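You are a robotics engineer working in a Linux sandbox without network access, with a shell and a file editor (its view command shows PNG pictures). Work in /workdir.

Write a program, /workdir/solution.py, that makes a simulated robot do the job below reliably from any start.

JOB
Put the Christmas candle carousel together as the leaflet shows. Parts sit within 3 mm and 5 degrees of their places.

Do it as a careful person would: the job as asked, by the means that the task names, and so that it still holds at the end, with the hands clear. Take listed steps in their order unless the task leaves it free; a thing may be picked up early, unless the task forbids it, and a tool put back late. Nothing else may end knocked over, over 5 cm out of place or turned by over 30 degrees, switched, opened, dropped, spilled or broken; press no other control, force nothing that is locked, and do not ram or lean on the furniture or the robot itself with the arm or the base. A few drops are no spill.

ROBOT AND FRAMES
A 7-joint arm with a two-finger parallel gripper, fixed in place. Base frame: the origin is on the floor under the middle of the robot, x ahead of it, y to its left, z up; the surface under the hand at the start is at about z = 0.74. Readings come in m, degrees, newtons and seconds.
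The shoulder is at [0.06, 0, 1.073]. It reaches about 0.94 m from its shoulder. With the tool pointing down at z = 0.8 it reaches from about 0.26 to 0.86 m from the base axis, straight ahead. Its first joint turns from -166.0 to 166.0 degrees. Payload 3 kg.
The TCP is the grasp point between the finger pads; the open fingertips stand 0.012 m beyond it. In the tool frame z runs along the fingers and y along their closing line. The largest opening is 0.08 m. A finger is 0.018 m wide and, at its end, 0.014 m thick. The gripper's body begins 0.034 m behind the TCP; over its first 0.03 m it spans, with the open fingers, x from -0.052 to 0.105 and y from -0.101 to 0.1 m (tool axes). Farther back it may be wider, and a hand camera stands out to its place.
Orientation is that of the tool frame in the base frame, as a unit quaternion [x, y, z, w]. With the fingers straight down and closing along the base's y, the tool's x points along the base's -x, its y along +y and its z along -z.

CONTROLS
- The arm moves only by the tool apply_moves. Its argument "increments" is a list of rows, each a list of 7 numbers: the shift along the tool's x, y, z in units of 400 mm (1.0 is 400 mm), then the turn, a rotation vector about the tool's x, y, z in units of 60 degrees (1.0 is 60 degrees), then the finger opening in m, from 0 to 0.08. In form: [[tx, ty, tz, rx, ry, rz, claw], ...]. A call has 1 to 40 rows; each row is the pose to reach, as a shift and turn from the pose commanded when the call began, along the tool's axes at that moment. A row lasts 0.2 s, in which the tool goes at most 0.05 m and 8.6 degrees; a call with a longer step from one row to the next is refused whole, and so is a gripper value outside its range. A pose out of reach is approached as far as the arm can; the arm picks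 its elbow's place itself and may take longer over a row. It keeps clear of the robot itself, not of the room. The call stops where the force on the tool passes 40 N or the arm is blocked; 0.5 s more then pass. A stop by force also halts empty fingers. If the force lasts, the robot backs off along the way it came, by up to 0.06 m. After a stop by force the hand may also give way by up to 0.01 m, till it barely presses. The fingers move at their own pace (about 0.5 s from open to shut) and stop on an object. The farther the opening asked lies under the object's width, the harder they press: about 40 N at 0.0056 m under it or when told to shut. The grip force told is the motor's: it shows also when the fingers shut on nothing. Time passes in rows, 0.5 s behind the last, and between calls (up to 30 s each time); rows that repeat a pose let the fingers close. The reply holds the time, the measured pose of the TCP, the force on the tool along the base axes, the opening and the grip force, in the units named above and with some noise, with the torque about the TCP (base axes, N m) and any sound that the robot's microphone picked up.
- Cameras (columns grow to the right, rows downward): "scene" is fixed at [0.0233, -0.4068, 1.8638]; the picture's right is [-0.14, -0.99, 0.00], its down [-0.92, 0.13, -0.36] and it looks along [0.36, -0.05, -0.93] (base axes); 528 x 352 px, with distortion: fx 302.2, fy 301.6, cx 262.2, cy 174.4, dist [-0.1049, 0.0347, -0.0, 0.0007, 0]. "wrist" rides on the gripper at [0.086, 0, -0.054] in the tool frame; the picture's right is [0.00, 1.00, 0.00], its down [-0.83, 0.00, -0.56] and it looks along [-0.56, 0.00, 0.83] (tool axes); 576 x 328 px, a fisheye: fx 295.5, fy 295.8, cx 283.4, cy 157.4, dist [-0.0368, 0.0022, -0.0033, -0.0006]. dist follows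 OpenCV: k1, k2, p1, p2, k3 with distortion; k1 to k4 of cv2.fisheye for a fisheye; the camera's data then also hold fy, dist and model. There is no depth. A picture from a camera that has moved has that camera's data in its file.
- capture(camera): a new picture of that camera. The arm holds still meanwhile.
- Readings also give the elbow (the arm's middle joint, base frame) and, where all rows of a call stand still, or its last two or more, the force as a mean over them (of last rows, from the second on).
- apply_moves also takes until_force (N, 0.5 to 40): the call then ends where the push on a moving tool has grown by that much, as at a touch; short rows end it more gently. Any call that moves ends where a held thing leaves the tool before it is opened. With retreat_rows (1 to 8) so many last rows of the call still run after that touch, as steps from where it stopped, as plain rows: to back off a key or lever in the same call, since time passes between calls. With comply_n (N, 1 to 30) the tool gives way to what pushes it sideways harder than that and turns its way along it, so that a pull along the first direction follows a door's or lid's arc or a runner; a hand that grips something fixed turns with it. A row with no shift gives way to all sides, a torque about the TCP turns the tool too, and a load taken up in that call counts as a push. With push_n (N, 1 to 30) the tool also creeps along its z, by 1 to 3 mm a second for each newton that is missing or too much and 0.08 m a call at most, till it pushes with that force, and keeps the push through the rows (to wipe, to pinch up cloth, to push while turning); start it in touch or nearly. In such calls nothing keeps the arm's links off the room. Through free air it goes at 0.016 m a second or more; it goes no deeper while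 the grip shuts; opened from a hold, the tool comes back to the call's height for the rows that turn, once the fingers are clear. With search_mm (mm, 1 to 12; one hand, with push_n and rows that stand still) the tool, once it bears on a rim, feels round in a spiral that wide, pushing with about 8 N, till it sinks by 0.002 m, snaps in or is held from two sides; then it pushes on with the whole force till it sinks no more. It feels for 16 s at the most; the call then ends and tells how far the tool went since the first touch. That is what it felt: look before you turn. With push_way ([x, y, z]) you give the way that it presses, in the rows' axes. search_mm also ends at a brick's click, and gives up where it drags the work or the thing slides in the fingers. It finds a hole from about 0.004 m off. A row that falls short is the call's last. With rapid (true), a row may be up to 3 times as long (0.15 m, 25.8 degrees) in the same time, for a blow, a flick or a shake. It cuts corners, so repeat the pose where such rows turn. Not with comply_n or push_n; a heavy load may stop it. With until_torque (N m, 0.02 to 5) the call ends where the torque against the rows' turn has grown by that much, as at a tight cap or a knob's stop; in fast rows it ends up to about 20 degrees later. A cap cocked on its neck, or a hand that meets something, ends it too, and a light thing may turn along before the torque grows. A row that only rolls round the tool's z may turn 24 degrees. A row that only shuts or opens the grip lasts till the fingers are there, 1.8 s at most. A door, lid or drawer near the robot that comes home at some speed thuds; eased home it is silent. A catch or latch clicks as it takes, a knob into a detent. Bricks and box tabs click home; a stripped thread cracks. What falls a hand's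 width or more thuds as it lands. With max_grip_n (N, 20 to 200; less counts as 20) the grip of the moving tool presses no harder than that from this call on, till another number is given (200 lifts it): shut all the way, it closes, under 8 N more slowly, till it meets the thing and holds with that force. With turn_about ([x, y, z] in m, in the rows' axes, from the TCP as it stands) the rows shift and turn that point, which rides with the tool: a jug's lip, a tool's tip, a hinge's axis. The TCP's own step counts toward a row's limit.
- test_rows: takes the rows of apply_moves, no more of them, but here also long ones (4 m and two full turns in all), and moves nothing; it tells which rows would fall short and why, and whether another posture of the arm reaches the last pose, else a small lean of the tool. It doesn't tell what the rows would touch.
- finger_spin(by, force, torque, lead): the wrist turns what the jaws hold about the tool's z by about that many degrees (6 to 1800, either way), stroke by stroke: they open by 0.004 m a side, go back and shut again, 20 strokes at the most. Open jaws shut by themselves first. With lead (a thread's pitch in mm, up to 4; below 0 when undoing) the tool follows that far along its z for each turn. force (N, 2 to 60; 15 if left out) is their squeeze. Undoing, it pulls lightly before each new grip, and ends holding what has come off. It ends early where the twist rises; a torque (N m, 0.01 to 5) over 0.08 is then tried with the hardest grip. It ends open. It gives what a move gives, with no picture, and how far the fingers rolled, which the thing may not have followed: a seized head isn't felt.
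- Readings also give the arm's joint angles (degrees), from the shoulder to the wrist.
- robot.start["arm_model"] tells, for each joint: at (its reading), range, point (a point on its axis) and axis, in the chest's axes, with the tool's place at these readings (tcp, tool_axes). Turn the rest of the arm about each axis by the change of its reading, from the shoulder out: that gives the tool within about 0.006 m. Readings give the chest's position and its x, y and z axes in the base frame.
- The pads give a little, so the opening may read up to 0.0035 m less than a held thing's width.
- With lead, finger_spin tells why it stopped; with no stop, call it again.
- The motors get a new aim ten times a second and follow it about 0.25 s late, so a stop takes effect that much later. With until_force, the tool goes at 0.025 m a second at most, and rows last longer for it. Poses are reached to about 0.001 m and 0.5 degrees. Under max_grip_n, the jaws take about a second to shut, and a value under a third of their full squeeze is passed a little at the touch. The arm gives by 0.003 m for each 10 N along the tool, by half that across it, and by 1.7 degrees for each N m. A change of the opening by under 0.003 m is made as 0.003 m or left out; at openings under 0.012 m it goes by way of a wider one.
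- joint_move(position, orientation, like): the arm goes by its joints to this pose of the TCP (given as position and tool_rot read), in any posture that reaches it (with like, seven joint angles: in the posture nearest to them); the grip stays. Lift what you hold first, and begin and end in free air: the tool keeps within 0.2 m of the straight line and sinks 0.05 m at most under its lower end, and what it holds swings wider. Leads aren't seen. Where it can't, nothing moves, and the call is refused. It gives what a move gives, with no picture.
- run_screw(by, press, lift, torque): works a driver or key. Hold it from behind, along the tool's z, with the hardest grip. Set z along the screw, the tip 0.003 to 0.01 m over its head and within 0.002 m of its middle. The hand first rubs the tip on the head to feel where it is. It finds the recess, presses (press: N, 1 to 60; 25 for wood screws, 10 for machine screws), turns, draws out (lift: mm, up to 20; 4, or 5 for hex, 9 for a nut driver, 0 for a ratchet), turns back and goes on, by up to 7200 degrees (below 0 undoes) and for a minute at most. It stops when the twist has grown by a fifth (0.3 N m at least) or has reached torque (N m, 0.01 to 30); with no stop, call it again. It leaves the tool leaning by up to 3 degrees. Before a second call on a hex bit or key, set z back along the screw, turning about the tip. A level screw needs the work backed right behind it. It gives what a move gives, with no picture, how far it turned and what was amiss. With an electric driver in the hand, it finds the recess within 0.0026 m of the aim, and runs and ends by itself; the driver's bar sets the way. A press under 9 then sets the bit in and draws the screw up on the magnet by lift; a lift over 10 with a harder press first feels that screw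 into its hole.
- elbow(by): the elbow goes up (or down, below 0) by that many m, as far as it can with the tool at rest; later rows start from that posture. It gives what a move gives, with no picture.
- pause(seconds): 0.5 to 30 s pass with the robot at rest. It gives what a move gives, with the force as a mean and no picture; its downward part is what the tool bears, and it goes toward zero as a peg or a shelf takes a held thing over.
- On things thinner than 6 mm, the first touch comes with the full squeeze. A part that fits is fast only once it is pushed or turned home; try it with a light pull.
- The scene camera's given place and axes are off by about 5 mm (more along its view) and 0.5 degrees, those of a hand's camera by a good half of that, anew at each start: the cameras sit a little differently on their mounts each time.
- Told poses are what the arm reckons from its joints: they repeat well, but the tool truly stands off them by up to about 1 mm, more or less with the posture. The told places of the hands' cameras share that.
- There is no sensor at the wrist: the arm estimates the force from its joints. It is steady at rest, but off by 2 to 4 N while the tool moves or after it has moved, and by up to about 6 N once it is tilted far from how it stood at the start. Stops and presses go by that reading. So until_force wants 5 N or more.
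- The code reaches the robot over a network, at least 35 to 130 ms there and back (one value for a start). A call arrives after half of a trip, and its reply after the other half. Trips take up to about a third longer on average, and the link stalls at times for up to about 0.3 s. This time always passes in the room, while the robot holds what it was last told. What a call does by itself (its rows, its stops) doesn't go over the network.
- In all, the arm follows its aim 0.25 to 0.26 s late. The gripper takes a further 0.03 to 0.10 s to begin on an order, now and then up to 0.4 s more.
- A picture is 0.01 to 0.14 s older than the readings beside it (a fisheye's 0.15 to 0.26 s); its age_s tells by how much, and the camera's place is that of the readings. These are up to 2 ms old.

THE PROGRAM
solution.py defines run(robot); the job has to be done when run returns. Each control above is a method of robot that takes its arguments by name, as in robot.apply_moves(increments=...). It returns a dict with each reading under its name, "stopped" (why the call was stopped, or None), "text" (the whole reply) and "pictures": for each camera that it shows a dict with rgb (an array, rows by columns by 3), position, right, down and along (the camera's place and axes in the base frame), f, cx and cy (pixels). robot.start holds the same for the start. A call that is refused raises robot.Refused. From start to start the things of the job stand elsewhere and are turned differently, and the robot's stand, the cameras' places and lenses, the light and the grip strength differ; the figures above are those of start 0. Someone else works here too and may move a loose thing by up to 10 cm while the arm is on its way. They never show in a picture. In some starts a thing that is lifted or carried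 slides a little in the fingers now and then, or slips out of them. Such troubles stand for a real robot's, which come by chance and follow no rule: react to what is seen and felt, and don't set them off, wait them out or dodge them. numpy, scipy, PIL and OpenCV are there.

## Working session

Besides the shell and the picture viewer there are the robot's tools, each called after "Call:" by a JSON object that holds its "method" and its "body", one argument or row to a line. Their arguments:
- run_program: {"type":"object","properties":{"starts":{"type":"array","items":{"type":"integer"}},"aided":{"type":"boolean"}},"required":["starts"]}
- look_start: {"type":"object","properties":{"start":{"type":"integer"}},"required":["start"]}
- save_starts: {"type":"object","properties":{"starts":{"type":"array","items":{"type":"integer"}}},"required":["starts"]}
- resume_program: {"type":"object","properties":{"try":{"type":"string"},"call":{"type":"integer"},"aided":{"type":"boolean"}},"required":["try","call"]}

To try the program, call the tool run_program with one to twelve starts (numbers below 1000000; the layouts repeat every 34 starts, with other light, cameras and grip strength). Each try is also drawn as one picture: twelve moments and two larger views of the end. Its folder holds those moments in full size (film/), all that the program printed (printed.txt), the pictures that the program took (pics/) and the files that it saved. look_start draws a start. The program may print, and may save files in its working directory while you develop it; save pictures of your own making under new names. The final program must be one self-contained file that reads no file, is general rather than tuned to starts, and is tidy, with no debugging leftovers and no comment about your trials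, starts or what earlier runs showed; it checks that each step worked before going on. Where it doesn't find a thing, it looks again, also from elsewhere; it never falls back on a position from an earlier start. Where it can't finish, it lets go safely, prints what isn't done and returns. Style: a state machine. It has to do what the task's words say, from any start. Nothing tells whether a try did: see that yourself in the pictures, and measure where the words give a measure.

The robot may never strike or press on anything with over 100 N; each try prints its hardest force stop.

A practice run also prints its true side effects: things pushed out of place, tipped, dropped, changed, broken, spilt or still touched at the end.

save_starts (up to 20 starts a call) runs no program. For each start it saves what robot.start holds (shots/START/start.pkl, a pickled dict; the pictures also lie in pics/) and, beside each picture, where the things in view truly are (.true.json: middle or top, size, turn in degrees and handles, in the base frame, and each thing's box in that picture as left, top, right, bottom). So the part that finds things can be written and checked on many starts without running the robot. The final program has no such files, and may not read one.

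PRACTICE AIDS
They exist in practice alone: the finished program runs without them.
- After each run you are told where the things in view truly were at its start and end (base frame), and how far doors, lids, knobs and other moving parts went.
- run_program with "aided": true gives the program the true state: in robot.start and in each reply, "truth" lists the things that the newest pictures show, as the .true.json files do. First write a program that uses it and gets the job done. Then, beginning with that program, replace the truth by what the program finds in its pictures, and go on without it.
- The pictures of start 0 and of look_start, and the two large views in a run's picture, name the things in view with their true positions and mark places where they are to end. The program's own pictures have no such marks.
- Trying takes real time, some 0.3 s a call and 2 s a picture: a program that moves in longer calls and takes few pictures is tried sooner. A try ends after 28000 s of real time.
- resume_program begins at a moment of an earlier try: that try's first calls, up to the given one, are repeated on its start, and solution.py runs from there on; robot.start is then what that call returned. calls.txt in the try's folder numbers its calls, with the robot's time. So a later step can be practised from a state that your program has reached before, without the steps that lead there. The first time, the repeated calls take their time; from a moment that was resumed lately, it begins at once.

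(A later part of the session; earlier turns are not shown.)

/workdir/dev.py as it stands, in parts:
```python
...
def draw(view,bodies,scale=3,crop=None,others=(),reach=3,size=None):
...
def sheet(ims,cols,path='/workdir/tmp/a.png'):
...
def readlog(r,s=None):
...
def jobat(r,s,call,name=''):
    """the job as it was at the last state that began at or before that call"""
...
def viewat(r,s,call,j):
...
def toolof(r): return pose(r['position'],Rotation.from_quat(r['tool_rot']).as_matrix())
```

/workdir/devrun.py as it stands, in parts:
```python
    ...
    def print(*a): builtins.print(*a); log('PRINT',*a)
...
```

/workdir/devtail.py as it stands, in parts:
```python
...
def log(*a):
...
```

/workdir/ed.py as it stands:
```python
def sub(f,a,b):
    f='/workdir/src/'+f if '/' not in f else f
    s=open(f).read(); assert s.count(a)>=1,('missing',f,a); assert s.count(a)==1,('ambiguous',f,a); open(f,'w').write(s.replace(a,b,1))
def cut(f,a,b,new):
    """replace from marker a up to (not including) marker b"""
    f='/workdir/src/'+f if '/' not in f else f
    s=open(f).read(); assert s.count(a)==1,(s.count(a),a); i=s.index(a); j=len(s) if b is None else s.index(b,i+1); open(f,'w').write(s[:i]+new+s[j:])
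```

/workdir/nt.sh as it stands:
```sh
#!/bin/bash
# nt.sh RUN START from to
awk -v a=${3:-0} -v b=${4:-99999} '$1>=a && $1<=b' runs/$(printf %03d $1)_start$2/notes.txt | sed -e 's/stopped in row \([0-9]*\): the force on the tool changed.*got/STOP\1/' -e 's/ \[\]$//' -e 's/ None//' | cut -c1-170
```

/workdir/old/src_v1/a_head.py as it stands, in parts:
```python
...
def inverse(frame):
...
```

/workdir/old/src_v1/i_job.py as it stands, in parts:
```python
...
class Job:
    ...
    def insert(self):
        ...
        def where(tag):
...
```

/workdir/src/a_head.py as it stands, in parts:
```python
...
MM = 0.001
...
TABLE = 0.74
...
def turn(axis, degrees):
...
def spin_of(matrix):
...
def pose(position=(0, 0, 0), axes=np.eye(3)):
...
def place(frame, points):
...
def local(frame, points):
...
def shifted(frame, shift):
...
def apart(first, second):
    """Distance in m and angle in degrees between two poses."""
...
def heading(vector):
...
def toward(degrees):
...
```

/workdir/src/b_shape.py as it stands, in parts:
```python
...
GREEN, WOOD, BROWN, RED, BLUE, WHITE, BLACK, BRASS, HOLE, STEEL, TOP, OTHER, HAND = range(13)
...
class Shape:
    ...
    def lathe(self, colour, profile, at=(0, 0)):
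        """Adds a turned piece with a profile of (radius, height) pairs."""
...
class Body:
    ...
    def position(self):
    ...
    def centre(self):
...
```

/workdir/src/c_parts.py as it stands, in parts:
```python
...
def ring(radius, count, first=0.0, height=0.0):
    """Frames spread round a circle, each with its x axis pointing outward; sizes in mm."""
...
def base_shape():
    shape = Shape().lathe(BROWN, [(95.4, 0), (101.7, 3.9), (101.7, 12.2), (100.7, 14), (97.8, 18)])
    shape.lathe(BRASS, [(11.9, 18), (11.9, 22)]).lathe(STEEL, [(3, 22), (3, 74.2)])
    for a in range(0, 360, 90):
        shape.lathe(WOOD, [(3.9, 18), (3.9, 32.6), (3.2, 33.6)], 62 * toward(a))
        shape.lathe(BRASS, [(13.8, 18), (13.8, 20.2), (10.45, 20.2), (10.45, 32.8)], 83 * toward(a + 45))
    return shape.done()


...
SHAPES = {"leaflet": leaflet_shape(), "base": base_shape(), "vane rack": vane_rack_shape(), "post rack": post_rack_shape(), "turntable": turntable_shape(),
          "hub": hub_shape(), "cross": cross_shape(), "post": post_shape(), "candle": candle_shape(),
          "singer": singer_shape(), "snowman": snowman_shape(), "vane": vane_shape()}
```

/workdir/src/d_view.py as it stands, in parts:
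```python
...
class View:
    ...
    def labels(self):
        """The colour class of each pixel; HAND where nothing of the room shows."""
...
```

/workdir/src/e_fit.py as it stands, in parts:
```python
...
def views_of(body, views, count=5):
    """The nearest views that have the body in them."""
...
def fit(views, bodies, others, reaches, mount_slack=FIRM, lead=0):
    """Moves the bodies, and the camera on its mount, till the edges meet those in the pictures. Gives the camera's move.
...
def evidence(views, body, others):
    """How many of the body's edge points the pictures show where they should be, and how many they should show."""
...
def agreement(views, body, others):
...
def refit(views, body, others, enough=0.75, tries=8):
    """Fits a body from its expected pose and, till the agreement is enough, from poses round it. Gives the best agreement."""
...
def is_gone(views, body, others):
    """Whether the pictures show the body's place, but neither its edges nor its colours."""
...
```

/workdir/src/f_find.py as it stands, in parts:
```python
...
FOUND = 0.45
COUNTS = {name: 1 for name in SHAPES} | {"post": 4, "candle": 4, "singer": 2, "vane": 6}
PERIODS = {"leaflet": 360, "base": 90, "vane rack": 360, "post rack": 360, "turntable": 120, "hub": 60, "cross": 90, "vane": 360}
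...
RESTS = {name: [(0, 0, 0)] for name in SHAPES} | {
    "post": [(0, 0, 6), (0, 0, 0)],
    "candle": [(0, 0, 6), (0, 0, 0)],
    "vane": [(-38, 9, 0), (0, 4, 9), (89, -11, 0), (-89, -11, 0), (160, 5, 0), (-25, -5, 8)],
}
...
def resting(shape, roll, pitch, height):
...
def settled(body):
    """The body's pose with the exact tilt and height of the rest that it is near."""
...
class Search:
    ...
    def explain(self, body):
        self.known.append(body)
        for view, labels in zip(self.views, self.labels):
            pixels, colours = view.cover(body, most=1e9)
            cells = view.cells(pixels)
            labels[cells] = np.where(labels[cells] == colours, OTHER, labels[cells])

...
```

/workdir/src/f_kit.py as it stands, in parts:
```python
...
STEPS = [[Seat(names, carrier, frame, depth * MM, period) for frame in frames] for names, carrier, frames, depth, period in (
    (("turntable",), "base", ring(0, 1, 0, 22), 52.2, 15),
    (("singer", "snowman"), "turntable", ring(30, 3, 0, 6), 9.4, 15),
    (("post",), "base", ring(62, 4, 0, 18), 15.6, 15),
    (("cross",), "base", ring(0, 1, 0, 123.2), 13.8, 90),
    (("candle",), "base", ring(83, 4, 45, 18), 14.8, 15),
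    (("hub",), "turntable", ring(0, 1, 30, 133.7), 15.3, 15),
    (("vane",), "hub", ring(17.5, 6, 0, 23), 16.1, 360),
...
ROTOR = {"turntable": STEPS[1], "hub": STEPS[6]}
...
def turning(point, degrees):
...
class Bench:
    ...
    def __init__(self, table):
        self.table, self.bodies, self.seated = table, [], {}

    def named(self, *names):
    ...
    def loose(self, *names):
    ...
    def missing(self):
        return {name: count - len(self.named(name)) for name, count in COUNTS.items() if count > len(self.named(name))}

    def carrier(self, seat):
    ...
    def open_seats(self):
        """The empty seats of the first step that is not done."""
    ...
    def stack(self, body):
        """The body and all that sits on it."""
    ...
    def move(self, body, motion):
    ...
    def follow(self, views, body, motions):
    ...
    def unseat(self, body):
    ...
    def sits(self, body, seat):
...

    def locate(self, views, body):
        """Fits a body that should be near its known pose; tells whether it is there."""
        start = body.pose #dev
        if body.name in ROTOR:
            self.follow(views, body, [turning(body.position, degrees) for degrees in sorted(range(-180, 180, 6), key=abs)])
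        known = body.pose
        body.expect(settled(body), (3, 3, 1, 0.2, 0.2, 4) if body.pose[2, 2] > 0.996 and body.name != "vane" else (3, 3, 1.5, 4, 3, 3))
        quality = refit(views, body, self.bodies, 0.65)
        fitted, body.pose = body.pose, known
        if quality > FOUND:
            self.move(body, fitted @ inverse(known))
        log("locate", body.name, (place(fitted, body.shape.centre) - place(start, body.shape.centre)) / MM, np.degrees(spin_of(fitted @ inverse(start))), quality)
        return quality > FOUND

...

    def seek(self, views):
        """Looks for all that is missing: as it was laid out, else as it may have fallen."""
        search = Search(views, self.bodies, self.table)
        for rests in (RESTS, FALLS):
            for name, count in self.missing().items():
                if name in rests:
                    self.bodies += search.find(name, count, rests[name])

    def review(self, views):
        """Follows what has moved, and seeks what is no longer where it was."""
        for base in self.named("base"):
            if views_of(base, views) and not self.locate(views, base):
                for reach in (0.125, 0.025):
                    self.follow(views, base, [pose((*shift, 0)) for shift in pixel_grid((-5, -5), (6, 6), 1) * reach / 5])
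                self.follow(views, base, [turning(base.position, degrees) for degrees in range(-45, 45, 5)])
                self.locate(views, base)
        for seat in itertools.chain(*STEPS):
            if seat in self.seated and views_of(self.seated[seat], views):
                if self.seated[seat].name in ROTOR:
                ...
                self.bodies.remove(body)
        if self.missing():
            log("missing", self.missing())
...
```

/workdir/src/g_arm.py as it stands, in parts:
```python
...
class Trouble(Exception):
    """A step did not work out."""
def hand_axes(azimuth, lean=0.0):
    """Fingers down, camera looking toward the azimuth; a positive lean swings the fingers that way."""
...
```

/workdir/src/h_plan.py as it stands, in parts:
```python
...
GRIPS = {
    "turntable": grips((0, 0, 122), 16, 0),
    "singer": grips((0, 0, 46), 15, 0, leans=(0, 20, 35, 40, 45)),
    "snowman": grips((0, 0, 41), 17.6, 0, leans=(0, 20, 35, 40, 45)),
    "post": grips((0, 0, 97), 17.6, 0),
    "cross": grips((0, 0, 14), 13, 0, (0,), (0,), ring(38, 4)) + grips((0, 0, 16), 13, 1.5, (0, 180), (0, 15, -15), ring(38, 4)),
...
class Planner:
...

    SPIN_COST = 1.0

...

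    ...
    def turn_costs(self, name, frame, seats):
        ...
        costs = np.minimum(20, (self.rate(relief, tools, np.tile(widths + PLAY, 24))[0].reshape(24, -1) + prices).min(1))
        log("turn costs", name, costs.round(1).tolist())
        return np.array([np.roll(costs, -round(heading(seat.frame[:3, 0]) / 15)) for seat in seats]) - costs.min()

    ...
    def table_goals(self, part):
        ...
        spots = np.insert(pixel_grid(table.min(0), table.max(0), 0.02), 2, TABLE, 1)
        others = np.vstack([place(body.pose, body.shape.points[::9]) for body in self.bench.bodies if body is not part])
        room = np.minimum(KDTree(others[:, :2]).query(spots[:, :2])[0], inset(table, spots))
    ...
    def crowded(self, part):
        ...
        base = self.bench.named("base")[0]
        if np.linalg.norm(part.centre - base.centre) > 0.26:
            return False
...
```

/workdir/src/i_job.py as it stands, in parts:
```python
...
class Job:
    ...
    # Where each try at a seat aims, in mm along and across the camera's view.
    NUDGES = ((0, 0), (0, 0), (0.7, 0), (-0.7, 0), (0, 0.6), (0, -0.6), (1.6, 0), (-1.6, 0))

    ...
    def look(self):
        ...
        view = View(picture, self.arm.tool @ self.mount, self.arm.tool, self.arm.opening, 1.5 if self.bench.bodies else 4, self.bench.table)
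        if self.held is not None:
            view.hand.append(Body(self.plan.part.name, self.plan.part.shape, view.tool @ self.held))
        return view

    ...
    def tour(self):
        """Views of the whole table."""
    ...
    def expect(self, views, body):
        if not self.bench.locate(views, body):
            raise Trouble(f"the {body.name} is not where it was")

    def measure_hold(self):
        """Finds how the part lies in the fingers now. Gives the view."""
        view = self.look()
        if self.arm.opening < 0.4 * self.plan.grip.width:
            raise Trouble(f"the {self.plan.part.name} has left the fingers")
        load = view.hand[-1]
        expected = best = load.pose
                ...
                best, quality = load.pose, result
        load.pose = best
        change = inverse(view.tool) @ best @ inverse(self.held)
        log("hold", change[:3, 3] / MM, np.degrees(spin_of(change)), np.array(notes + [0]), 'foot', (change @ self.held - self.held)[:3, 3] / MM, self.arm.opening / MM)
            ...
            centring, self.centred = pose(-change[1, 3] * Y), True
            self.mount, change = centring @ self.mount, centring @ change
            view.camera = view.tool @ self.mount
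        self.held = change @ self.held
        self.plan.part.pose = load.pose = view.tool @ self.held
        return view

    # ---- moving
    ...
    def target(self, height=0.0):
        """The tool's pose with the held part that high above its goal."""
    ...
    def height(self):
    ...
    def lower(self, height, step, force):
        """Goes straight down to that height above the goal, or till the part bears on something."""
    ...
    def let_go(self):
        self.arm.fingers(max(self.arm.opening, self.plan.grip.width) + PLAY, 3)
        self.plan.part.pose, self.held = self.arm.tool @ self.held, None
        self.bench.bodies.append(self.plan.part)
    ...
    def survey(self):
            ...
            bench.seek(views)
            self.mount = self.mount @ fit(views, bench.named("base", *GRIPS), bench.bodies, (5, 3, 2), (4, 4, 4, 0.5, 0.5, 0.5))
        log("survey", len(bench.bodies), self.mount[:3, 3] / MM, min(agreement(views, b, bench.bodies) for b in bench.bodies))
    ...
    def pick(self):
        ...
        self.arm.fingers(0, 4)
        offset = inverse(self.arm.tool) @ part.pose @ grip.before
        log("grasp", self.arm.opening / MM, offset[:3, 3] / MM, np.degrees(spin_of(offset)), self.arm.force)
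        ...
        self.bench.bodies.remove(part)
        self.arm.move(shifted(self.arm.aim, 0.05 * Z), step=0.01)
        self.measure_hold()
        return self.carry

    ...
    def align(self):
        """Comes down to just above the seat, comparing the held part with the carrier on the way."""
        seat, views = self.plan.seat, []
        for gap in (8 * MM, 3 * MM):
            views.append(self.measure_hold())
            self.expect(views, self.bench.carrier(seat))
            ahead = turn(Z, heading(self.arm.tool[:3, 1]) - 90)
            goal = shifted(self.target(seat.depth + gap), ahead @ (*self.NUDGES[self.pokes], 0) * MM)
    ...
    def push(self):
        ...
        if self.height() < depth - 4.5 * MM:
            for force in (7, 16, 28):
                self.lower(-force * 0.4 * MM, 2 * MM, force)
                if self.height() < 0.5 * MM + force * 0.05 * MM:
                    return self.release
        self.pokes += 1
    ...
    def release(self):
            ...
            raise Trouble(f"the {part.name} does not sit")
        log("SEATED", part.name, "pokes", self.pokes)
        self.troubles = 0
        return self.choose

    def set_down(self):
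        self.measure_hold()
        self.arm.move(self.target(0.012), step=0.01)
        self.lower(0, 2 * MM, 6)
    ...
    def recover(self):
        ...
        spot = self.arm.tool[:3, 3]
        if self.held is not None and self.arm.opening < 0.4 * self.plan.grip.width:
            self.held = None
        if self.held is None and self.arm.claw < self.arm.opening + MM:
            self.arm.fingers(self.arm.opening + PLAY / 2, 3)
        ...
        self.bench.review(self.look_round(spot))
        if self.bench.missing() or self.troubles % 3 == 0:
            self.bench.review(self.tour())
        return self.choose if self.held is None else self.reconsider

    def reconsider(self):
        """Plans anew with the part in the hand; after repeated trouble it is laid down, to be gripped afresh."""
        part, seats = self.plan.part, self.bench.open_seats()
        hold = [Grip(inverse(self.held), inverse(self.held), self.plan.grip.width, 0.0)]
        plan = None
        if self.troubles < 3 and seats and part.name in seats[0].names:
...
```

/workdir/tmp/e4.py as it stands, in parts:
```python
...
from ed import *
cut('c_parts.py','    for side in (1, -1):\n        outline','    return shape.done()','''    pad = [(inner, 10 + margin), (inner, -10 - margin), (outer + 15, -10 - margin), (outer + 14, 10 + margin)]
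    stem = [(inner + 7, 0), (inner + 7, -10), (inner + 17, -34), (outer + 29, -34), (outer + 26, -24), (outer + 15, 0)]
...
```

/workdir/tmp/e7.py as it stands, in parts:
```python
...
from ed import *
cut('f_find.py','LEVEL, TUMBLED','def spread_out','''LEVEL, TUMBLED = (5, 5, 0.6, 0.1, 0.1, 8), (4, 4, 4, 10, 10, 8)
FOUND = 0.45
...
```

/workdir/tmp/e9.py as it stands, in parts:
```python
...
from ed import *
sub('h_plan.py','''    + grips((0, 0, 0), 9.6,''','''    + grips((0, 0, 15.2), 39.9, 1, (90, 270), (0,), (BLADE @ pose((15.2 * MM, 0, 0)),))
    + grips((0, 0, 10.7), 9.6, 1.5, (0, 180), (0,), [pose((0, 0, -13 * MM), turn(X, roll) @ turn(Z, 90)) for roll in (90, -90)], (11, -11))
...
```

```bash
cd /workdir && ./nt.sh 15 15 1001 1043 | grep -e vane -e missing | cut -c1-110 | head -24; cat > tmp/u1.py <<'E'
import sys; sys.path.insert(0,'/workdir')
from dev import *
for c in (905,970,1010,1043):
    j=jobat(15,15,c); print(j.file[-16:],[x.centre[:2].round(3).tolist() for x in j.bench.named('vane')])
E
python3 tmp/u1.py
```

```text
1010 locate vane rack [0.03 0.48 0.09] [-0.06 -0.43 -0.16] 0.95
1010 locate vane [0.01 -0.07 1.24] [0.48 -0.68 0.02] 0.80
1010 locate vane [-0.64 2.96 -1.87] [-4.44 3.74 -1.04] 0.63
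1010 locate vane [-0.30 -1.06 2.09] [1.55 2.47 0.69] 0.86
1010 locate vane [4.19 6.69 -1.41] [14.80 -8.76 4.00] 0.61
1018 locate vane rack [0.756 -0.459 1.045] [0.03 0.07 -0.29] 0.91
1018 locate vane [-0.25 2.21 -2.04] [0.20 0.25 -0.13] 0.81
1018 locate vane [1.40 1.91 -0.26] [1.27 -2.07 1.07] 0.69
1018 locate vane [3.13 -0.96 1.65] [-0.14 -1.40 -0.69] 0.87
1018 locate vane [-0.16 1.07 -0.09] [-0.18 -4.12 -0.33] 0.93
1018 locate vane [-1.16 4.68 -6.91] [0.16 11.95 10.98] 0.65
1018 locate vane [0.71 0.41 2.56] [-0.81 0.47 -0.27] 0.91
1018 missing {'snowman': 1}
1043 locate vane rack [0.30 -0.84 2.26] [-0.49 0.04 0.22] 0.84
1043 locate vane [1.32 -2.10 2.87] [-0.33 1.44 -0.15] 0.75
1043 locate vane [-0.84 -2.85 3.72] [-1.04 -0.36 -1.38] 0.78
1043 locate vane [-0.42 -0.62 0.69] [-0.02 2.59 1.52] 0.83
1043 locate vane [1.30 -0.23 2.17] [-0.21 4.79 -0.15] 0.80
1043 locate vane [1.73 7.23 -5.09] [7.48 3.63 0.55] 0.53
1043 locate vane [1.06 0.67 0.60] [2.61 0.28 0.44] 0.87
es/0905_pick.pkl [[0.232, 0.363], [0.26, 0.489], [0.324, 0.716], [0.147, 0.764], [0.4, 0.621], [0.132, 0.449]]
es/0970_pick.pkl [[0.26, 0.489], [0.323, 0.714], [0.148, 0.763], [0.133, 0.449], [0.655, 0.499], [0.556, 0.111]]
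1010_recover.pkl [[0.26, 0.489], [0.323, 0.717], [0.144, 0.765], [0.132, 0.448], [0.661, 0.501], [0.232, 0.362]]
es/1043_pick.pkl [[0.261, 0.489], [0.323, 0.716], [0.147, 0.763], [0.133, 0.449], [0.662, 0.513], [0.233, 0.364]]
```

```bash
cd /workdir && cat > tmp/e1.py <<'E'
import sys; sys.path.insert(0,'/workdir')
from ed import *
sub('f_kit.py','ring(0, 1, 30, 133.7), 15.3, 15','ring(0, 1, 30, 134.7), 14.3, 15')
sub('f_kit.py','self.table, self.bodies, self.seated = table, [], {}','self.table, self.bodies, self.seated, self.in_hand = table, [], {}, None')
sub('f_kit.py','''        return {name: count - len(self.named(name)) for name, count in COUNTS.items() if count > len(self.named(name))}
''','''        counts = {name: count - len(self.named(name)) - (name == self.in_hand) for name, count in COUNTS.items()}
        return {name: count for name, count in counts.items() if count > 0}
''')
cut('f_kit.py','    def locate(self','    def seek(self','''    def refit(self, views, body, expected, slack):
        """Fits a body near a pose and moves what sits on it along; tells whether it is there."""
        known = body.pose
        self.move(body, expected @ inverse(known))
        body.expect(expected, slack)
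        quality = refit(views, body, self.bodies, 0.62)
        fitted, body.pose = body.pose, expected
        self.move(body, (fitted if quality > FOUND else known) @ inverse(expected))
        log("locate", body.name, (place(fitted, body.shape.centre) - place(known, body.shape.centre)) / MM, np.degrees(spin_of(fitted @ inverse(known))), quality)
        return quality > FOUND

    def locate(self, views, body):
        """Fits a body that should be near its known pose; tells whether it is there."""
        if body in self.seated.values():
            return self.locate_rotor(views, body)
        upright = body.pose[2, 2] > 0.996 and body.name != "vane"
        found = self.refit(views, body, settled(body), (3, 3, 1, 0.05, 0.05, 4) if upright else (3, 3, 1.5, 4, 3, 3))
        if found and body.name == "base":
            # The base stands on the table, so any height that it seems to have is the camera's error.
            sink = pose((TABLE - body.position[2]) * Z)
            self.move(body, sink)
            for view in views:
                view.camera = sink @ view.camera
        return found

    def locate_rotor(self, views, body):
        """Finds the base, and how far the turntable or the hub has turned on it."""
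        base, period = self.named("base")[0], PERIODS[body.name] if self.stack(body) == [body] else 360
        self.locate(views, base)
        centred = base.pose @ pose(local(base.pose, body.position) * Z, turn(Z, heading(base.pose[:3, :3].T @ body.pose[:3, 0])))
        self.move(body, centred @ inverse(body.pose))
        self.follow(views, body, [turning(body.position, degrees) for degrees in sorted(range(-period // 2, period // 2, 6), key=abs)])
        best, most = centred, 0.0
        for expected in [centred, body.pose][:1 + (apart(centred, body.pose)[1] > 1)]:
            if self.refit(views, body, expected, (1.5, 1.5, 0.7, 0.2, 0.2, 4) if body.name == "hub" else (0.1, 0.1, 0.1, 0.03, 0.03, 4)):
                met = sum(evidence(views, rider, self.bodies)[0] for rider in self.stack(body))
                if met > 1.05 * most:
                    best, most = body.pose, met
        self.move(body, best @ inverse(body.pose))
        log("ROTOR", body.name, apart(centred, best)[1]) if apart(centred, best)[1] > 3 else 0
        return most > 0

    def confirm(self, views, seat):
        """Tells whether a part sits in its seat; if it plainly does not, it counts as loose from now on."""
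        body = self.seated[seat]
        home = body.pose
        body.expect(home, (0.5, 0.5, 0.5, 0.3, 0.3, 1))
        usual = refit(views, body, self.bodies, tries=1)
        body.expect(home, (1, 1, 4, 3, 3, 3), home)
        quality = refit(views, body, self.bodies, 0.6)
        astray = quality > max(0.6, usual + 0.2) and not self.sits(body, seat)
        log("confirm", body.name, (inverse(home) @ body.pose)[:3, 3] / MM, np.degrees(spin_of(inverse(home) @ body.pose)), usual, quality, astray)
        if not astray:
            body.pose = home
        if astray or usual < 0.3 and is_gone(views, body, self.bodies):
            log("UNSEAT", body.name)
            self.unseat(body)
        return seat in self.seated

''')
cut('f_kit.py','''        for seat in itertools.chain(*STEPS):
            if seat in self.seated and views_of''','        if self.missing():','''        for body in self.named(*ROTOR):
            if body in self.seated.values() and views_of(body, views):
                self.locate(views, body)
        done = sum(all(seat in self.seated for seat in step) for step in STEPS[:-1])
        for seat in itertools.chain(*STEPS[max(0, done - 1):]):
            if seat in self.seated and views_of(self.seated[seat], views):
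                self.confirm(views, seat)
        for body in self.loose(*set(SHAPES) - {"base"}):
            met, expected = evidence(views, body, self.bodies)
            if met < FOUND * (expected - 30) and not self.locate(views, body) and is_gone(views, body, self.bodies):
                log("GONE", body.name, body.centre)
                self.bodies.remove(body)
''')
sub('f_find.py','''np.where(labels[cells] == colours, OTHER, labels[cells])''','''HAND if body.name == "leaflet" else np.where(labels[cells] == colours, OTHER, labels[cells])''')
sub('h_plan.py','''        others = np.vstack([place(body.pose, body.shape.points[::9])''','''        spots = spots[np.linalg.norm(spots - self.bench.named("base")[0].position, axis=1) > self.ELBOW_ROOM + 0.02]
        others = np.vstack([place(body.pose, body.shape.points[::9])''')
sub('h_plan.py','SPIN_COST = 1.0','SPIN_COST, ELBOW_ROOM = 1.0, 0.25')
sub('h_plan.py','base.centre) > 0.26','base.centre) > self.ELBOW_ROOM')
sub('i_job.py','((0, 0), (0, 0), (0.7, 0), (-0.7, 0), (0, 0.6), (0, -0.6), (1.6, 0), (-1.6, 0))','((0, 0), (0, 0), (0.8, 0), (-0.8, 0), (1.7, 0), (-1.7, 0), (0, 0.7), (0, -0.7), (2.7, 0), (-2.7, 0))')
sub('i_job.py','''        if not self.bench.locate(views, body):
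''','''        if not self.bench.locate(views, body):
            if body in self.bench.loose(*GRIPS):
                self.bench.bodies.remove(body)
''')
cut('i_job.py','    def measure_hold(self','        load.pose = best\n','''    def check_grip(self):
        if self.arm.opening < 0.4 * self.plan.grip.width:
            raise Trouble(f"the {self.plan.part.name} has left the fingers")

    def measure_hold(self, view):
        """Finds how the part lies in the fingers now. One view tells little of a slim part's depth, so a slide has to be plain."""
        load = view.hand[-1]
        expected = best = load.pose
        upright, quality = pose(view.tool[:3, 3], hand_axes(heading(view.tool[:3, 1]) - 90)), 0.2
        usual = (1.5, 0.3 if self.centred else 2) + ((1, 1, 1, 0.7) if load.name in PERIODS else (0.02, 0.5, 0.02, 0.02))
        notes = [agreement([view], load, self.bench.bodies)] #dev
        for slack, tries, gain in ((usual, 2, 0.0), ((0.1, 0.3, 4, 0.5, 0.02, 0.02), 4, 0.07), ((3, 0.5, 3, 2, 6, 1), 8, 0.1)):
            load.expect(expected, slack, upright)
            result = refit([view], load, self.bench.bodies, 0.75, tries)
            notes.append(result) #dev
            if result > quality + gain:
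                best, quality = load.pose, result
''')
sub('i_job.py','''        self.plan.part.pose = load.pose = view.tool @ self.held
        return view
''','''        self.plan.part.pose = load.pose = view.tool @ self.held
''')
sub('i_job.py','''            self.mount, change = centring @ self.mount, centring @ change
            view.camera = view.tool @ self.mount
''','''            self.mount, change = centring @ self.mount, centring @ change
''')
sub('i_job.py','''        if self.held is not None:
            view.hand.append(''','''        if self.held is not None:
            self.check_grip()
            view.hand.append(''')
sub('i_job.py','''    def check_grip(self):
        if self.arm.opening < 0.4 * self.plan.grip.width:
''','''    def check_grip(self):
        if self.held is not None and self.arm.opening < 0.4 * self.plan.grip.width:
            self.held = self.bench.in_hand = None
''')
sub('i_job.py','''        if self.held is not None and self.arm.opening < 0.4 * self.plan.grip.width:
            self.held = None
''','''        self.check_grip()
''')
sub('i_job.py','self.plan.part.pose, self.held = self.arm.tool @ self.held, None','self.plan.part.pose, self.held, self.bench.in_hand = self.arm.tool @ self.held, None, None')
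sub('i_job.py','''            self.mount = self.mount @ fit(views, bench.named("base", *GRIPS), bench.bodies,''','''            standing = [body for body in bench.named("base", *GRIPS) if body.name != "vane" and body.pose[2, 2] > 0.99]
            for body in standing:
                body.expect(pose((*body.position[:2], 0), turn(Z, heading(body.pose[:3, 0]))) @ resting(body.shape, *RESTS[body.name][0]),
                            (5, 5, 0.01, 0.01, 0.01, 8))
            self.mount = self.mount @ fit(views, standing, bench.bodies,''')
sub('i_job.py','offset = inverse(self.arm.tool) @ part.pose @ grip.before','offset = inverse(self.arm.tool) @ settled(part) @ grip.before')
sub('i_job.py','''        self.arm.move(shifted(self.arm.aim, 0.05 * Z), step=0.01)
        self.measure_hold()
''','''        self.bench.in_hand = part.name
        self.arm.move(shifted(self.arm.aim, 0.05 * Z), step=0.01)
        self.measure_hold(self.look())
''')
sub('i_job.py','''        seat, views = self.plan.seat, []
''','''        seat = self.plan.seat
''')
sub('i_job.py','''            views.append(self.measure_hold())
            self.expect(views, self.bench.carrier(seat))
''','''            view = self.look()
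            self.expect([view], self.bench.carrier(seat))
            self.measure_hold(view)
''')
sub('i_job.py','''    def set_down(self):
        self.measure_hold()
''','''    def set_down(self):
        self.measure_hold(self.look())
''')
sub('i_job.py','''            for force in (7, 16, 28):
                self.lower(-force * 0.4 * MM, 2 * MM, force)
                if self.height() < 0.5 * MM + force * 0.05 * MM:
''','''            for force, gap in ((7, 0.8 * MM), (16, 1.4 * MM), (28, 2.8 * MM)):
                self.lower(-force * 0.5 * MM, 2 * MM, force)
                if self.height() < gap:
''')
sub('i_job.py','''        if self.bench.missing() or self.troubles % 3 == 0:
            self.bench.review(self.tour())
''','''        if self.bench.missing() or self.troubles % 3 == 0:
            views = self.tour()
            for seat in self.bench.open_seats():
                for part in self.bench.loose(*seat.names):
                    self.bench.bodies.remove(part)
            self.bench.review(views)
''')
sub('h_plan.py','''        log("turn costs", name, costs.round(1).tolist())
''','')
E
python3 tmp/e1.py && cat > tmp/u3.py <<'E'
"""replay align views with the new code"""
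import sys; sys.path.insert(0,'/workdir')
from dev import *
import dev
s=int(sys.argv[1]); mount={3:(82.72,4.53,-49.87),15:(84.77,2.5,-53.1)}[s]
for c0,cs in eval(sys.argv[2]):
    j=jobat(15,s,cs[0],'align'); j.mount[[0,2],3]=np.array(mount)[[0,2]]*MM
    j.held=inverse(j.plan.grip.after)
    j.measure_hold(viewat(15,s,c0,j))
    for c in cs:
        v=viewat(15,s,c,j); t=time.time(); j.expect([v],j.bench.carrier(j.plan.seat)); j.measure_hold(v)
        nxt=[it for it in readlog(15,s) if len(it)>3 and it[3]==c+2][0][2]
        if 'position' in nxt: print('   => off',((toolof(nxt)-j.target())[:3,3]@turn(Z,heading(v.tool[:3,1])-90)/MM).round(2),round(time.time()-t,1))
E
python3 tmp/u3.py 3 "[(627,(632,635,651,683))]"; python3 tmp/u3.py 15 "[(409,(415,418)),(684,(689,692,700)),(721,(726,729)),(919,(923,))]"
```

```text
hold [-3.88 -0.39 1.03] [0.10 -0.00 -0.03] [0.48 0.79 0.85 0.88 0.00] foot [-3.88 -0.49 1.03] 80.00
locate base [0.26 1.63 -1.66] [0.12 -0.00 -0.12] 0.71
hold [1.35 0.20 -0.31] [0.53 0.00 -0.12] [0.47 0.64 0.56 0.67 0.00] foot [1.35 -0.32 -0.31] 80.00
   => off [ 1.89  0.56 22.73] 0.4
locate base [0.407 0.025 1.164] [-0.02 0.05 0.00] 0.62
hold [9.45 -0.27 0.96] [-0.63 -11.76 0.15] [0.48 0.51 0.50 0.62 0.00] foot [-1.77 0.34 2.22] 80.00
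   => off [-4.69 -0.01 10.81] 0.4
locate base [-0.287 -0.348 0.917] [0.01 -0.04 -0.09] 0.67
hold [-0.54 0.00 0.07] [0.20 0.00 -0.03] [0.63 0.65 0.65 0.67 0.00] foot [-0.54 -0.20 0.07] 80.00
   => off [-0.39  0.09  9.92] 0.4
locate base [-0.248 0.210 0.891] [0.01 0.02 0.06] 0.71
hold [-0.12 0.04 0.01] [0.08 0.00 -0.01] [0.62 0.63 0.63 0.66 0.00] foot [-0.12 -0.04 0.01] 80.00
   => off [1.01 0.34 9.23] 0.4
hold [-0.38 -0.31 0.34] [0.01 0.00 -0.01] [0.47 0.58 0.55 0.51 0.00] foot [-0.38 -0.32 0.34] 80.00
locate base [-0.12 1.83 -2.41] [0.04 0.18 -0.06] 0.75
locate turntable [-0.37 0.03 0.52] [-0.01 0.03 0.42] 0.69
hold [-0.41 -0.04 0.35] [-0.11 0.00 0.09] [0.57 0.60 0.59 0.60 0.00] foot [-0.41 0.08 0.35] 80.00
   => off [ 5.45  0.14 18.67] 0.6
locate base [-0.03 -0.26 -0.09] [0.04 -0.04 -0.02] 0.67
locate turntable [-0.22 0.09 0.25] [0.04 0.04 0.13] 0.54
hold [0.20 0.25 -0.15] [0.62 -0.00 -0.50] [0.47 0.51 0.51 0.52 0.00] foot [0.19 -0.39 -0.16] 80.00
   => off [ 4.69  0.24 10.26] 0.8
hold [-0.55 -0.17 0.15] [-0.07 -0.00 0.02] [0.84 0.87 0.88 0.89 0.00] foot [-0.55 -0.10 0.15] 80.00
locate base [-1.35 0.81 -1.01] [0.07 -0.16 0.06] 0.71
hold [2.53 0.06 -0.64] [0.18 0.00 -0.05] [0.43 0.43 0.48 0.53 0.00] foot [2.53 -0.12 -0.64] 80.00
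   => off [-0.2   0.11 22.98] 0.5
locate base [-0.34 0.00 0.54] [0.03 0.08 -0.11] 0.71
hold [-2.34 -0.35 0.62] [-0.82 -0.00 0.22] [0.38 0.48 0.48 0.52 0.00] foot [-2.34 0.46 0.62] 80.00
   => off [ 2.5  -0.56 11.85] 0.5
locate base [0.15 -0.07 0.35] [0.02 0.00 0.16] 0.71
hold [0.25 0.08 -0.06] [0.07 -0.00 -0.02] [0.56 0.60 0.60 0.64 0.00] foot [0.25 0.01 -0.06] 80.00
   => off [ 3.49 -0.5   5.82] 0.5
hold [-0.88 -0.01 -3.26] [0.50 -0.00 -0.13] [0.42 0.75 0.83 0.78 0.00] foot [-0.89 -0.50 -3.26] 80.00
locate base [-0.10 -1.46 -2.72] [0.08 0.14 0.06] 0.76
hold [-0.26 -0.01 0.06] [-0.15 -0.00 0.04] [0.71 0.76 0.77 0.80 0.00] foot [-0.26 0.13 0.07] 80.00
   => off [ 0.89 -0.08 24.19] 0.3
locate base [0.08 -0.43 -0.21] [-0.06 -0.02 0.01] 0.82
hold [0.30 0.26 -0.07] [0.53 0.00 -0.12] [0.67 0.70 0.71 0.66 0.00] foot [0.30 -0.23 -0.07] 80.00
   => off [1.17 0.17 7.24] 0.5
hold [0.31 -0.20 -0.65] [-0.09 -0.78 0.12] [0.76 0.82 0.84 0.82 0.00] foot [0.12 -0.13 -0.35] 80.00
locate base [0.47 -1.35 -1.93] [-0.16 0.12 -0.02] 0.79
locate hub [-0.21 0.58 2.20] [-0.12 -0.14 -0.25] 0.94
hold [-1.03 -0.39 2.16] [0.213 0.646 0.887] [0.61 0.74 0.72 0.74 0.00] foot [-0.88 -0.09 1.91] 80.00
   => off [ 0.77 -0.74 97.65] 0.6
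```

```bash
cd /workdir && python3 - <<'E'
from ed import *
sub('c_parts.py','''(10.45, 32.8)], 83 * toward(a + 45))
''','''(10.45, 32.8)], 83 * toward(a + 45))
        shape.lathe(HOLE, [(7.4, 32.8), (7.4, 32.85)], 83 * toward(a + 45))
''')
E
cat > tmp/u1.py <<'E'
import sys; sys.path.insert(0,'/workdir')
from dev import *
ims=[]
for s,c0,cs in ((3,627,(632,635,651)),(15,684,(689,692,700))):
    mount={3:(82.72,4.53,-49.87),15:(84.77,2.5,-53.1)}[s]
    j=jobat(15,s,cs[0],'align'); j.mount[[0,2],3]=np.array(mount)[[0,2]]*MM
    j.held=inverse(j.plan.grip.after); v=viewat(15,s,c0,j); j.measure_hold(v); b=j.bench; base=b.named('base')[0]
    ims.append(draw(v,[v.hand[-1]],4,(237,70,317,220),b.bodies))
    for c in cs:
        v=viewat(15,s,c,j); b.locate([v],base)
        ims.append(draw(v,[base,v.hand[-1]],4,(237,70,317,220),b.bodies))
sheet(ims,4)
E
python3 tmp/u1.py
```

```text
hold [-3.88 -0.39 1.03] [0.10 -0.00 -0.03] [0.48 0.79 0.85 0.88 0.00] foot [-3.88 -0.49 1.03] 80.00
locate base [0.22 1.52 -1.93] [0.14 0.01 -0.10] 0.62
locate base [0.318 -0.005 0.892] [-0.02 0.03 -0.04] 0.64
locate base [-0.34 -0.43 0.51] [-0.00 -0.06 -0.07] 0.68
hold [-0.55 -0.17 0.15] [-0.07 -0.00 0.02] [0.84 0.87 0.88 0.89 0.00] foot [-0.55 -0.10 0.15] 80.00
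locate base [-1.45 0.66 -1.36] [0.09 -0.15 0.08] 0.65
locate base [-0.35 0.04 0.14] [0.06 0.05 -0.15] 0.74
locate base [0.25 0.03 0.31] [-0.01 0.01 0.17] 0.73
```

View /workdir/tmp/a.png

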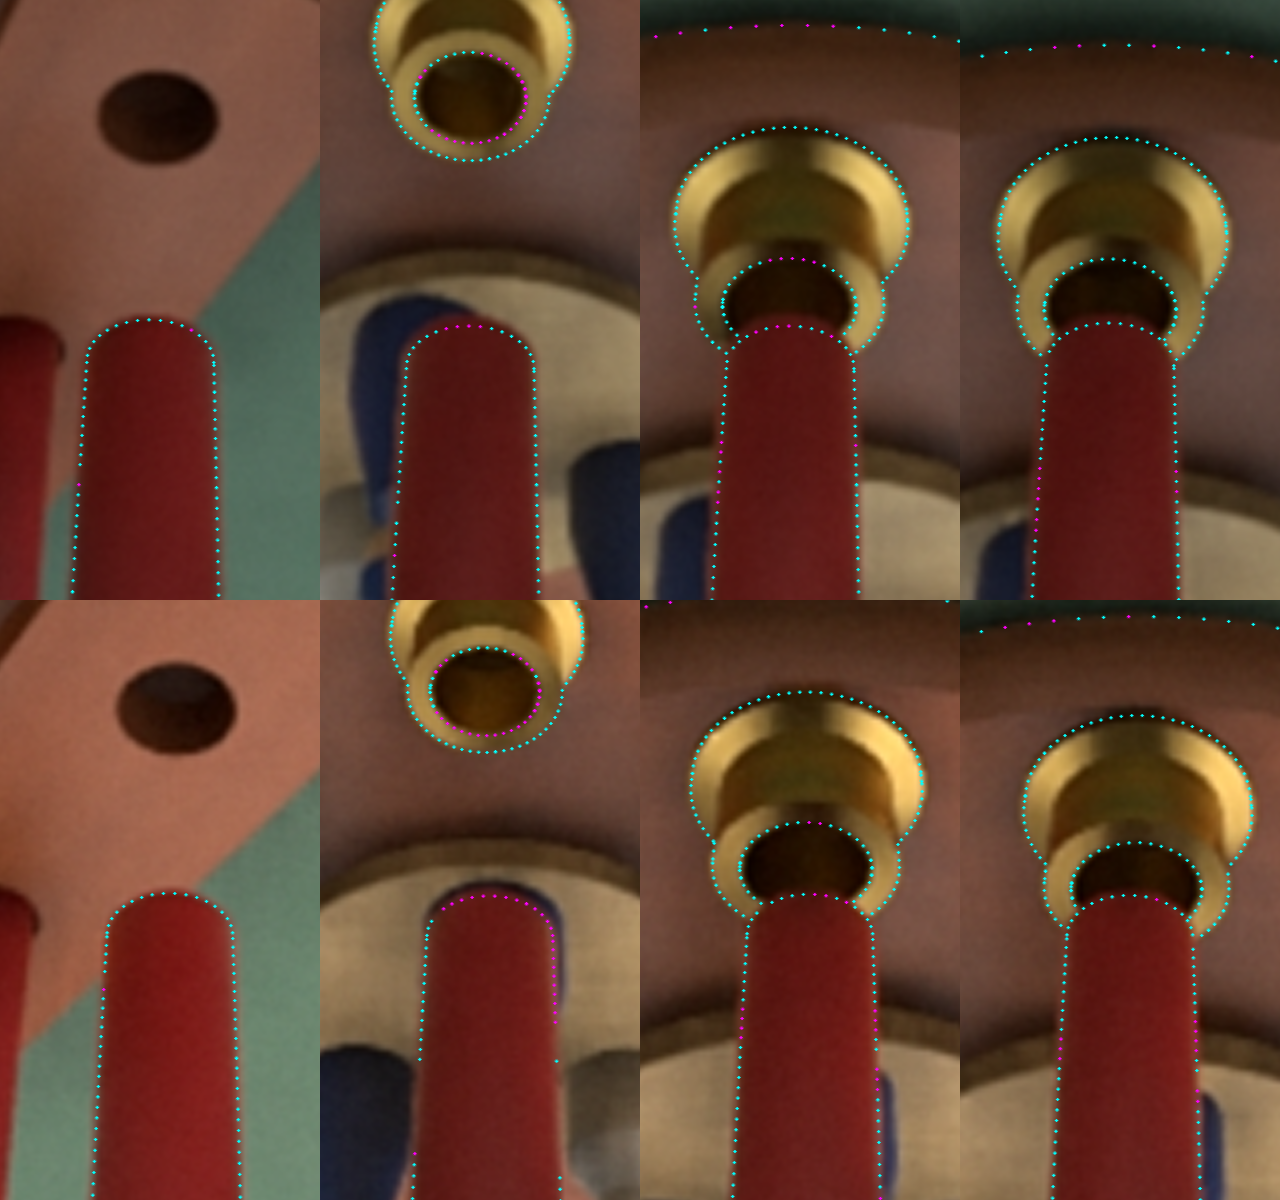

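```bash
cd /workdir && cat > tmp/e1.py <<'E'
import sys; sys.path.insert(0,'/workdir')
from ed import *
cut('f_kit.py','''        upright = body.pose[2, 2] > 0.996''','    def locate_rotor','''        if body.pose[2, 2] < 0.996 or body.name == "vane":
            return self.refit(views, body, settled(body), (3, 3, 1.5, 4, 3, 3))
        return self.refit(views, body, settled(body), (3, 3, 0.05 if body.name == "candle" else 1, 0.05, 0.05, 4))

''')
sub('i_job.py','''        upright, quality = pose(view.tool[:3, 3], hand_axes(heading(view.tool[:3, 1]) - 90)), 0.2
        usual = (1.5, 0.3 if self.centred else 2) + ((1, 1, 1, 0.7) if load.name in PERIODS else (0.02, 0.5, 0.02, 0.02))
        notes = [agreement([view], load, self.bench.bodies)] #dev
        for slack, tries, gain in ((usual, 2, 0.0), ((0.1, 0.3, 4, 0.5, 0.02, 0.02), 4, 0.07), ((3, 0.5, 3, 2, 6, 1), 8, 0.1)):
''','''        upright = pose(view.tool[:3, 3], hand_axes(heading(view.tool[:3, 1]) - 90))
        quality = max(0.2, agreement([view], load, self.bench.bodies))
        usual = (0.6, 0.3 if self.centred else 2, 0.6, 0.7, 1 if load.name in PERIODS else 0.03, 0.5)
        notes = [quality] #dev
        for slack, tries, gain in ((usual, 1, 0.02), ((1, 0.3, 3, 0.7, 0.03, 0.5), 4, 0.1), ((3, 0.5, 3, 2, 6, 1), 8, 0.12)):
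''')
sub('i_job.py','''        log("SEATED", part.name, "pokes", self.pokes)
''','''        # The base stands on the table, so a height that it seems to have is the camera's error.
        self.mount = shifted(self.mount, 0.4 * (self.bench.named("base")[0].position[2] - TABLE) * Z)
        log("SEATED", part.name, "pokes", self.pokes, self.mount[2, 3] / MM)
''')
sub('i_job.py','''        part, seats = self.plan.part, self.bench.open_seats()
        hold =''','''        part, seats = self.plan.part, self.bench.open_seats()
        self.measure_hold(self.look())
        hold =''')
E
python3 tmp/e1.py; python3 tmp/u3.py 3 "[(627,(632,635,651,683))]"; python3 tmp/u3.py 15 "[(684,(689,692,700)),(721,(726,729))]"; python3 tmp/t7.py 3 8 | grep -e TABLE -e END | cut -c1-80; python3 build.py
```

```text
hold [-1.88 -0.27 -1.51] [0.14 -0.01 -0.04] [0.48 0.89 0.86 0.88 0.00] foot [-1.88 -0.41 -1.51] 80.00
locate base [0.22 1.52 -1.93] [0.14 0.01 -0.10] 0.62
hold [-0.09 0.02 -0.13] [0.41 -0.00 -0.10] [0.61 0.69 0.70 0.71 0.00] foot [-0.09 -0.37 -0.13] 80.00
   => off [ 0.61  0.48 23.96] 0.5
locate base [0.31 -0.01 -0.01] [-0.03 0.02 -0.04] 0.64
hold [0.24 -0.27 -0.21] [-0.44 -0.00 0.12] [0.52 0.57 0.57 0.61 0.00] foot [0.24 0.15 -0.20] 80.00
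   => off [ 3.02 -0.1  13.65] 0.5
locate base [-0.34 -0.43 -0.36] [-0.00 -0.06 -0.07] 0.68
hold [0.00 -0.00 -0.00] [0.00 -0.00 0.00] [0.61 0.60 0.62 0.68 0.00] foot [0.00 -0.00 -0.00] 80.00
   => off [ 6.69  0.03 13.16] 0.5
locate base [-0.06 0.40 0.41] [0.03 0.04 0.07] 0.70
hold [-0.00 -0.00 0.00] [-0.00 -0.00 0.00] [0.60 0.60 0.62 0.66 0.00] foot [-0.00 -0.00 0.00] 80.00
   => off [ 8.25  0.2  12.06] 0.5
hold [-0.50 -0.16 0.10] [-0.06 -0.00 0.02] [0.84 0.87 0.87 0.89 0.00] foot [-0.50 -0.10 0.10] 80.00
locate base [-1.45 0.66 -1.36] [0.09 -0.15 0.08] 0.65
hold [1.60 0.04 -0.44] [0.11 0.00 -0.02] [0.43 0.47 0.47 0.50 0.00] foot [1.60 -0.07 -0.44] 80.00
   => off [ 0.51  0.07 22.68] 0.5
locate base [-0.35 0.04 -0.23] [0.06 0.05 -0.15] 0.74
hold [-0.88 -0.38 -0.61] [-0.85 -0.00 0.21] [0.41 0.49 0.49 0.51 0.00] foot [-0.88 0.46 -0.61] 80.00
   => off [ 1.47 -0.63 12.52] 0.5
locate base [0.25 0.03 0.17] [-0.01 0.01 0.17] 0.73
hold [-0.00 -0.00 -0.00] [0.00 0.00 0.00] [0.64 0.65 0.64 0.67 0.00] foot [-0.00 -0.00 0.00] 80.00
   => off [ 2.88 -0.62  6.38] 0.5
hold [-2.10 -0.06 -1.61] [0.47 -0.01 -0.12] [0.42 0.87 0.86 0.78 0.00] foot [-2.10 -0.52 -1.61] 80.00
locate base [-0.11 -1.36 -2.74] [0.07 0.14 0.08] 0.65
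hold [0.00 -0.00 0.00] [-0.00 0.00 -0.00] [0.79 0.79 0.79 0.78 0.00] foot [0.00 -0.00 0.00] 80.00
   => off [ 2.15 -0.15 23.13] 0.3
locate base [0.05 -0.55 0.07] [-0.05 -0.02 -0.04] 0.78
hold [-0.326 0.315 0.866] [0.47 -0.00 -0.15] [0.64 0.68 0.68 0.68 0.00] foot [-0.330 -0.138 0.861] 80.00
   => off [3.38 0.16 5.37] 0.5
PLAN vane [0.539 0.458 0.756] 1.06 TABLE [15.20 -6.42 20.38] lean 25.00 roll 0.0
PLAN vane [0.201 0.307 0.760] 2.90 TABLE [15.20 -6.42 20.38] lean 25.00 roll 0.0
END 3 20
END 8 20
1880 lines
```

```bash
cd /workdir && sed -i 's/((toolof(nxt)-j.target())\[:3,3\]/(((toolof(nxt)-j.target())@j.held)[:3,3]/' tmp/u3.py; python3 tmp/u3.py 3 "[(627,(635,643,651,659,667,675,683,691))]" | grep off;echo; python3 tmp/u3.py 15 "[(654,(662,)),(684,(692,700)),(721,(729,)),(752,(760,)),(337,(345,)),(366,(374,)),(409,(418,426,434,479)),(501,(509,)),(530,(538,))]" | grep off
```

```text
   => off [-1.08 -0.44 13.58] 0.5
   => off [-2.33  0.08 13.66] 0.5
   => off [-2.05 -0.05 13.72] 0.5
   => off [-4.29  0.26 15.05] 0.5
   => off [-2.76  0.28 14.47] 0.5
   => off [-3.29 -0.2  15.17] 0.5
   => off [-1.63  0.53 12.93] 0.5
   => off [-4.92  0.1  15.16] 0.5

   => off [ 0.51 -0.09  6.02] 0.4
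   => off [ 0.37 -0.37 11.7 ] 0.5
   => off [ 0.14 -0.22  6.16] 0.5
   => off [ 1.13 -0.26  5.4 ] 0.5
   => off [-0.24 -0.35  8.56] 0.4
   => off [-0.33  0.04  0.81] 0.8
   => off [-0.89 -0.35  1.89] 0.6
   => off [ 4.37 -0.07  9.7 ] 0.8
   => off [ 4.4  -0.01 10.06] 0.9
   => off [ 1.66  0.46 16.86] 0.9
   => off [-0.66  0.12  1.51] 0.9
   => off [-0.32 -0.12  8.69] 0.7
   => off [-0.22 -0.83  7.07] 0.7
```

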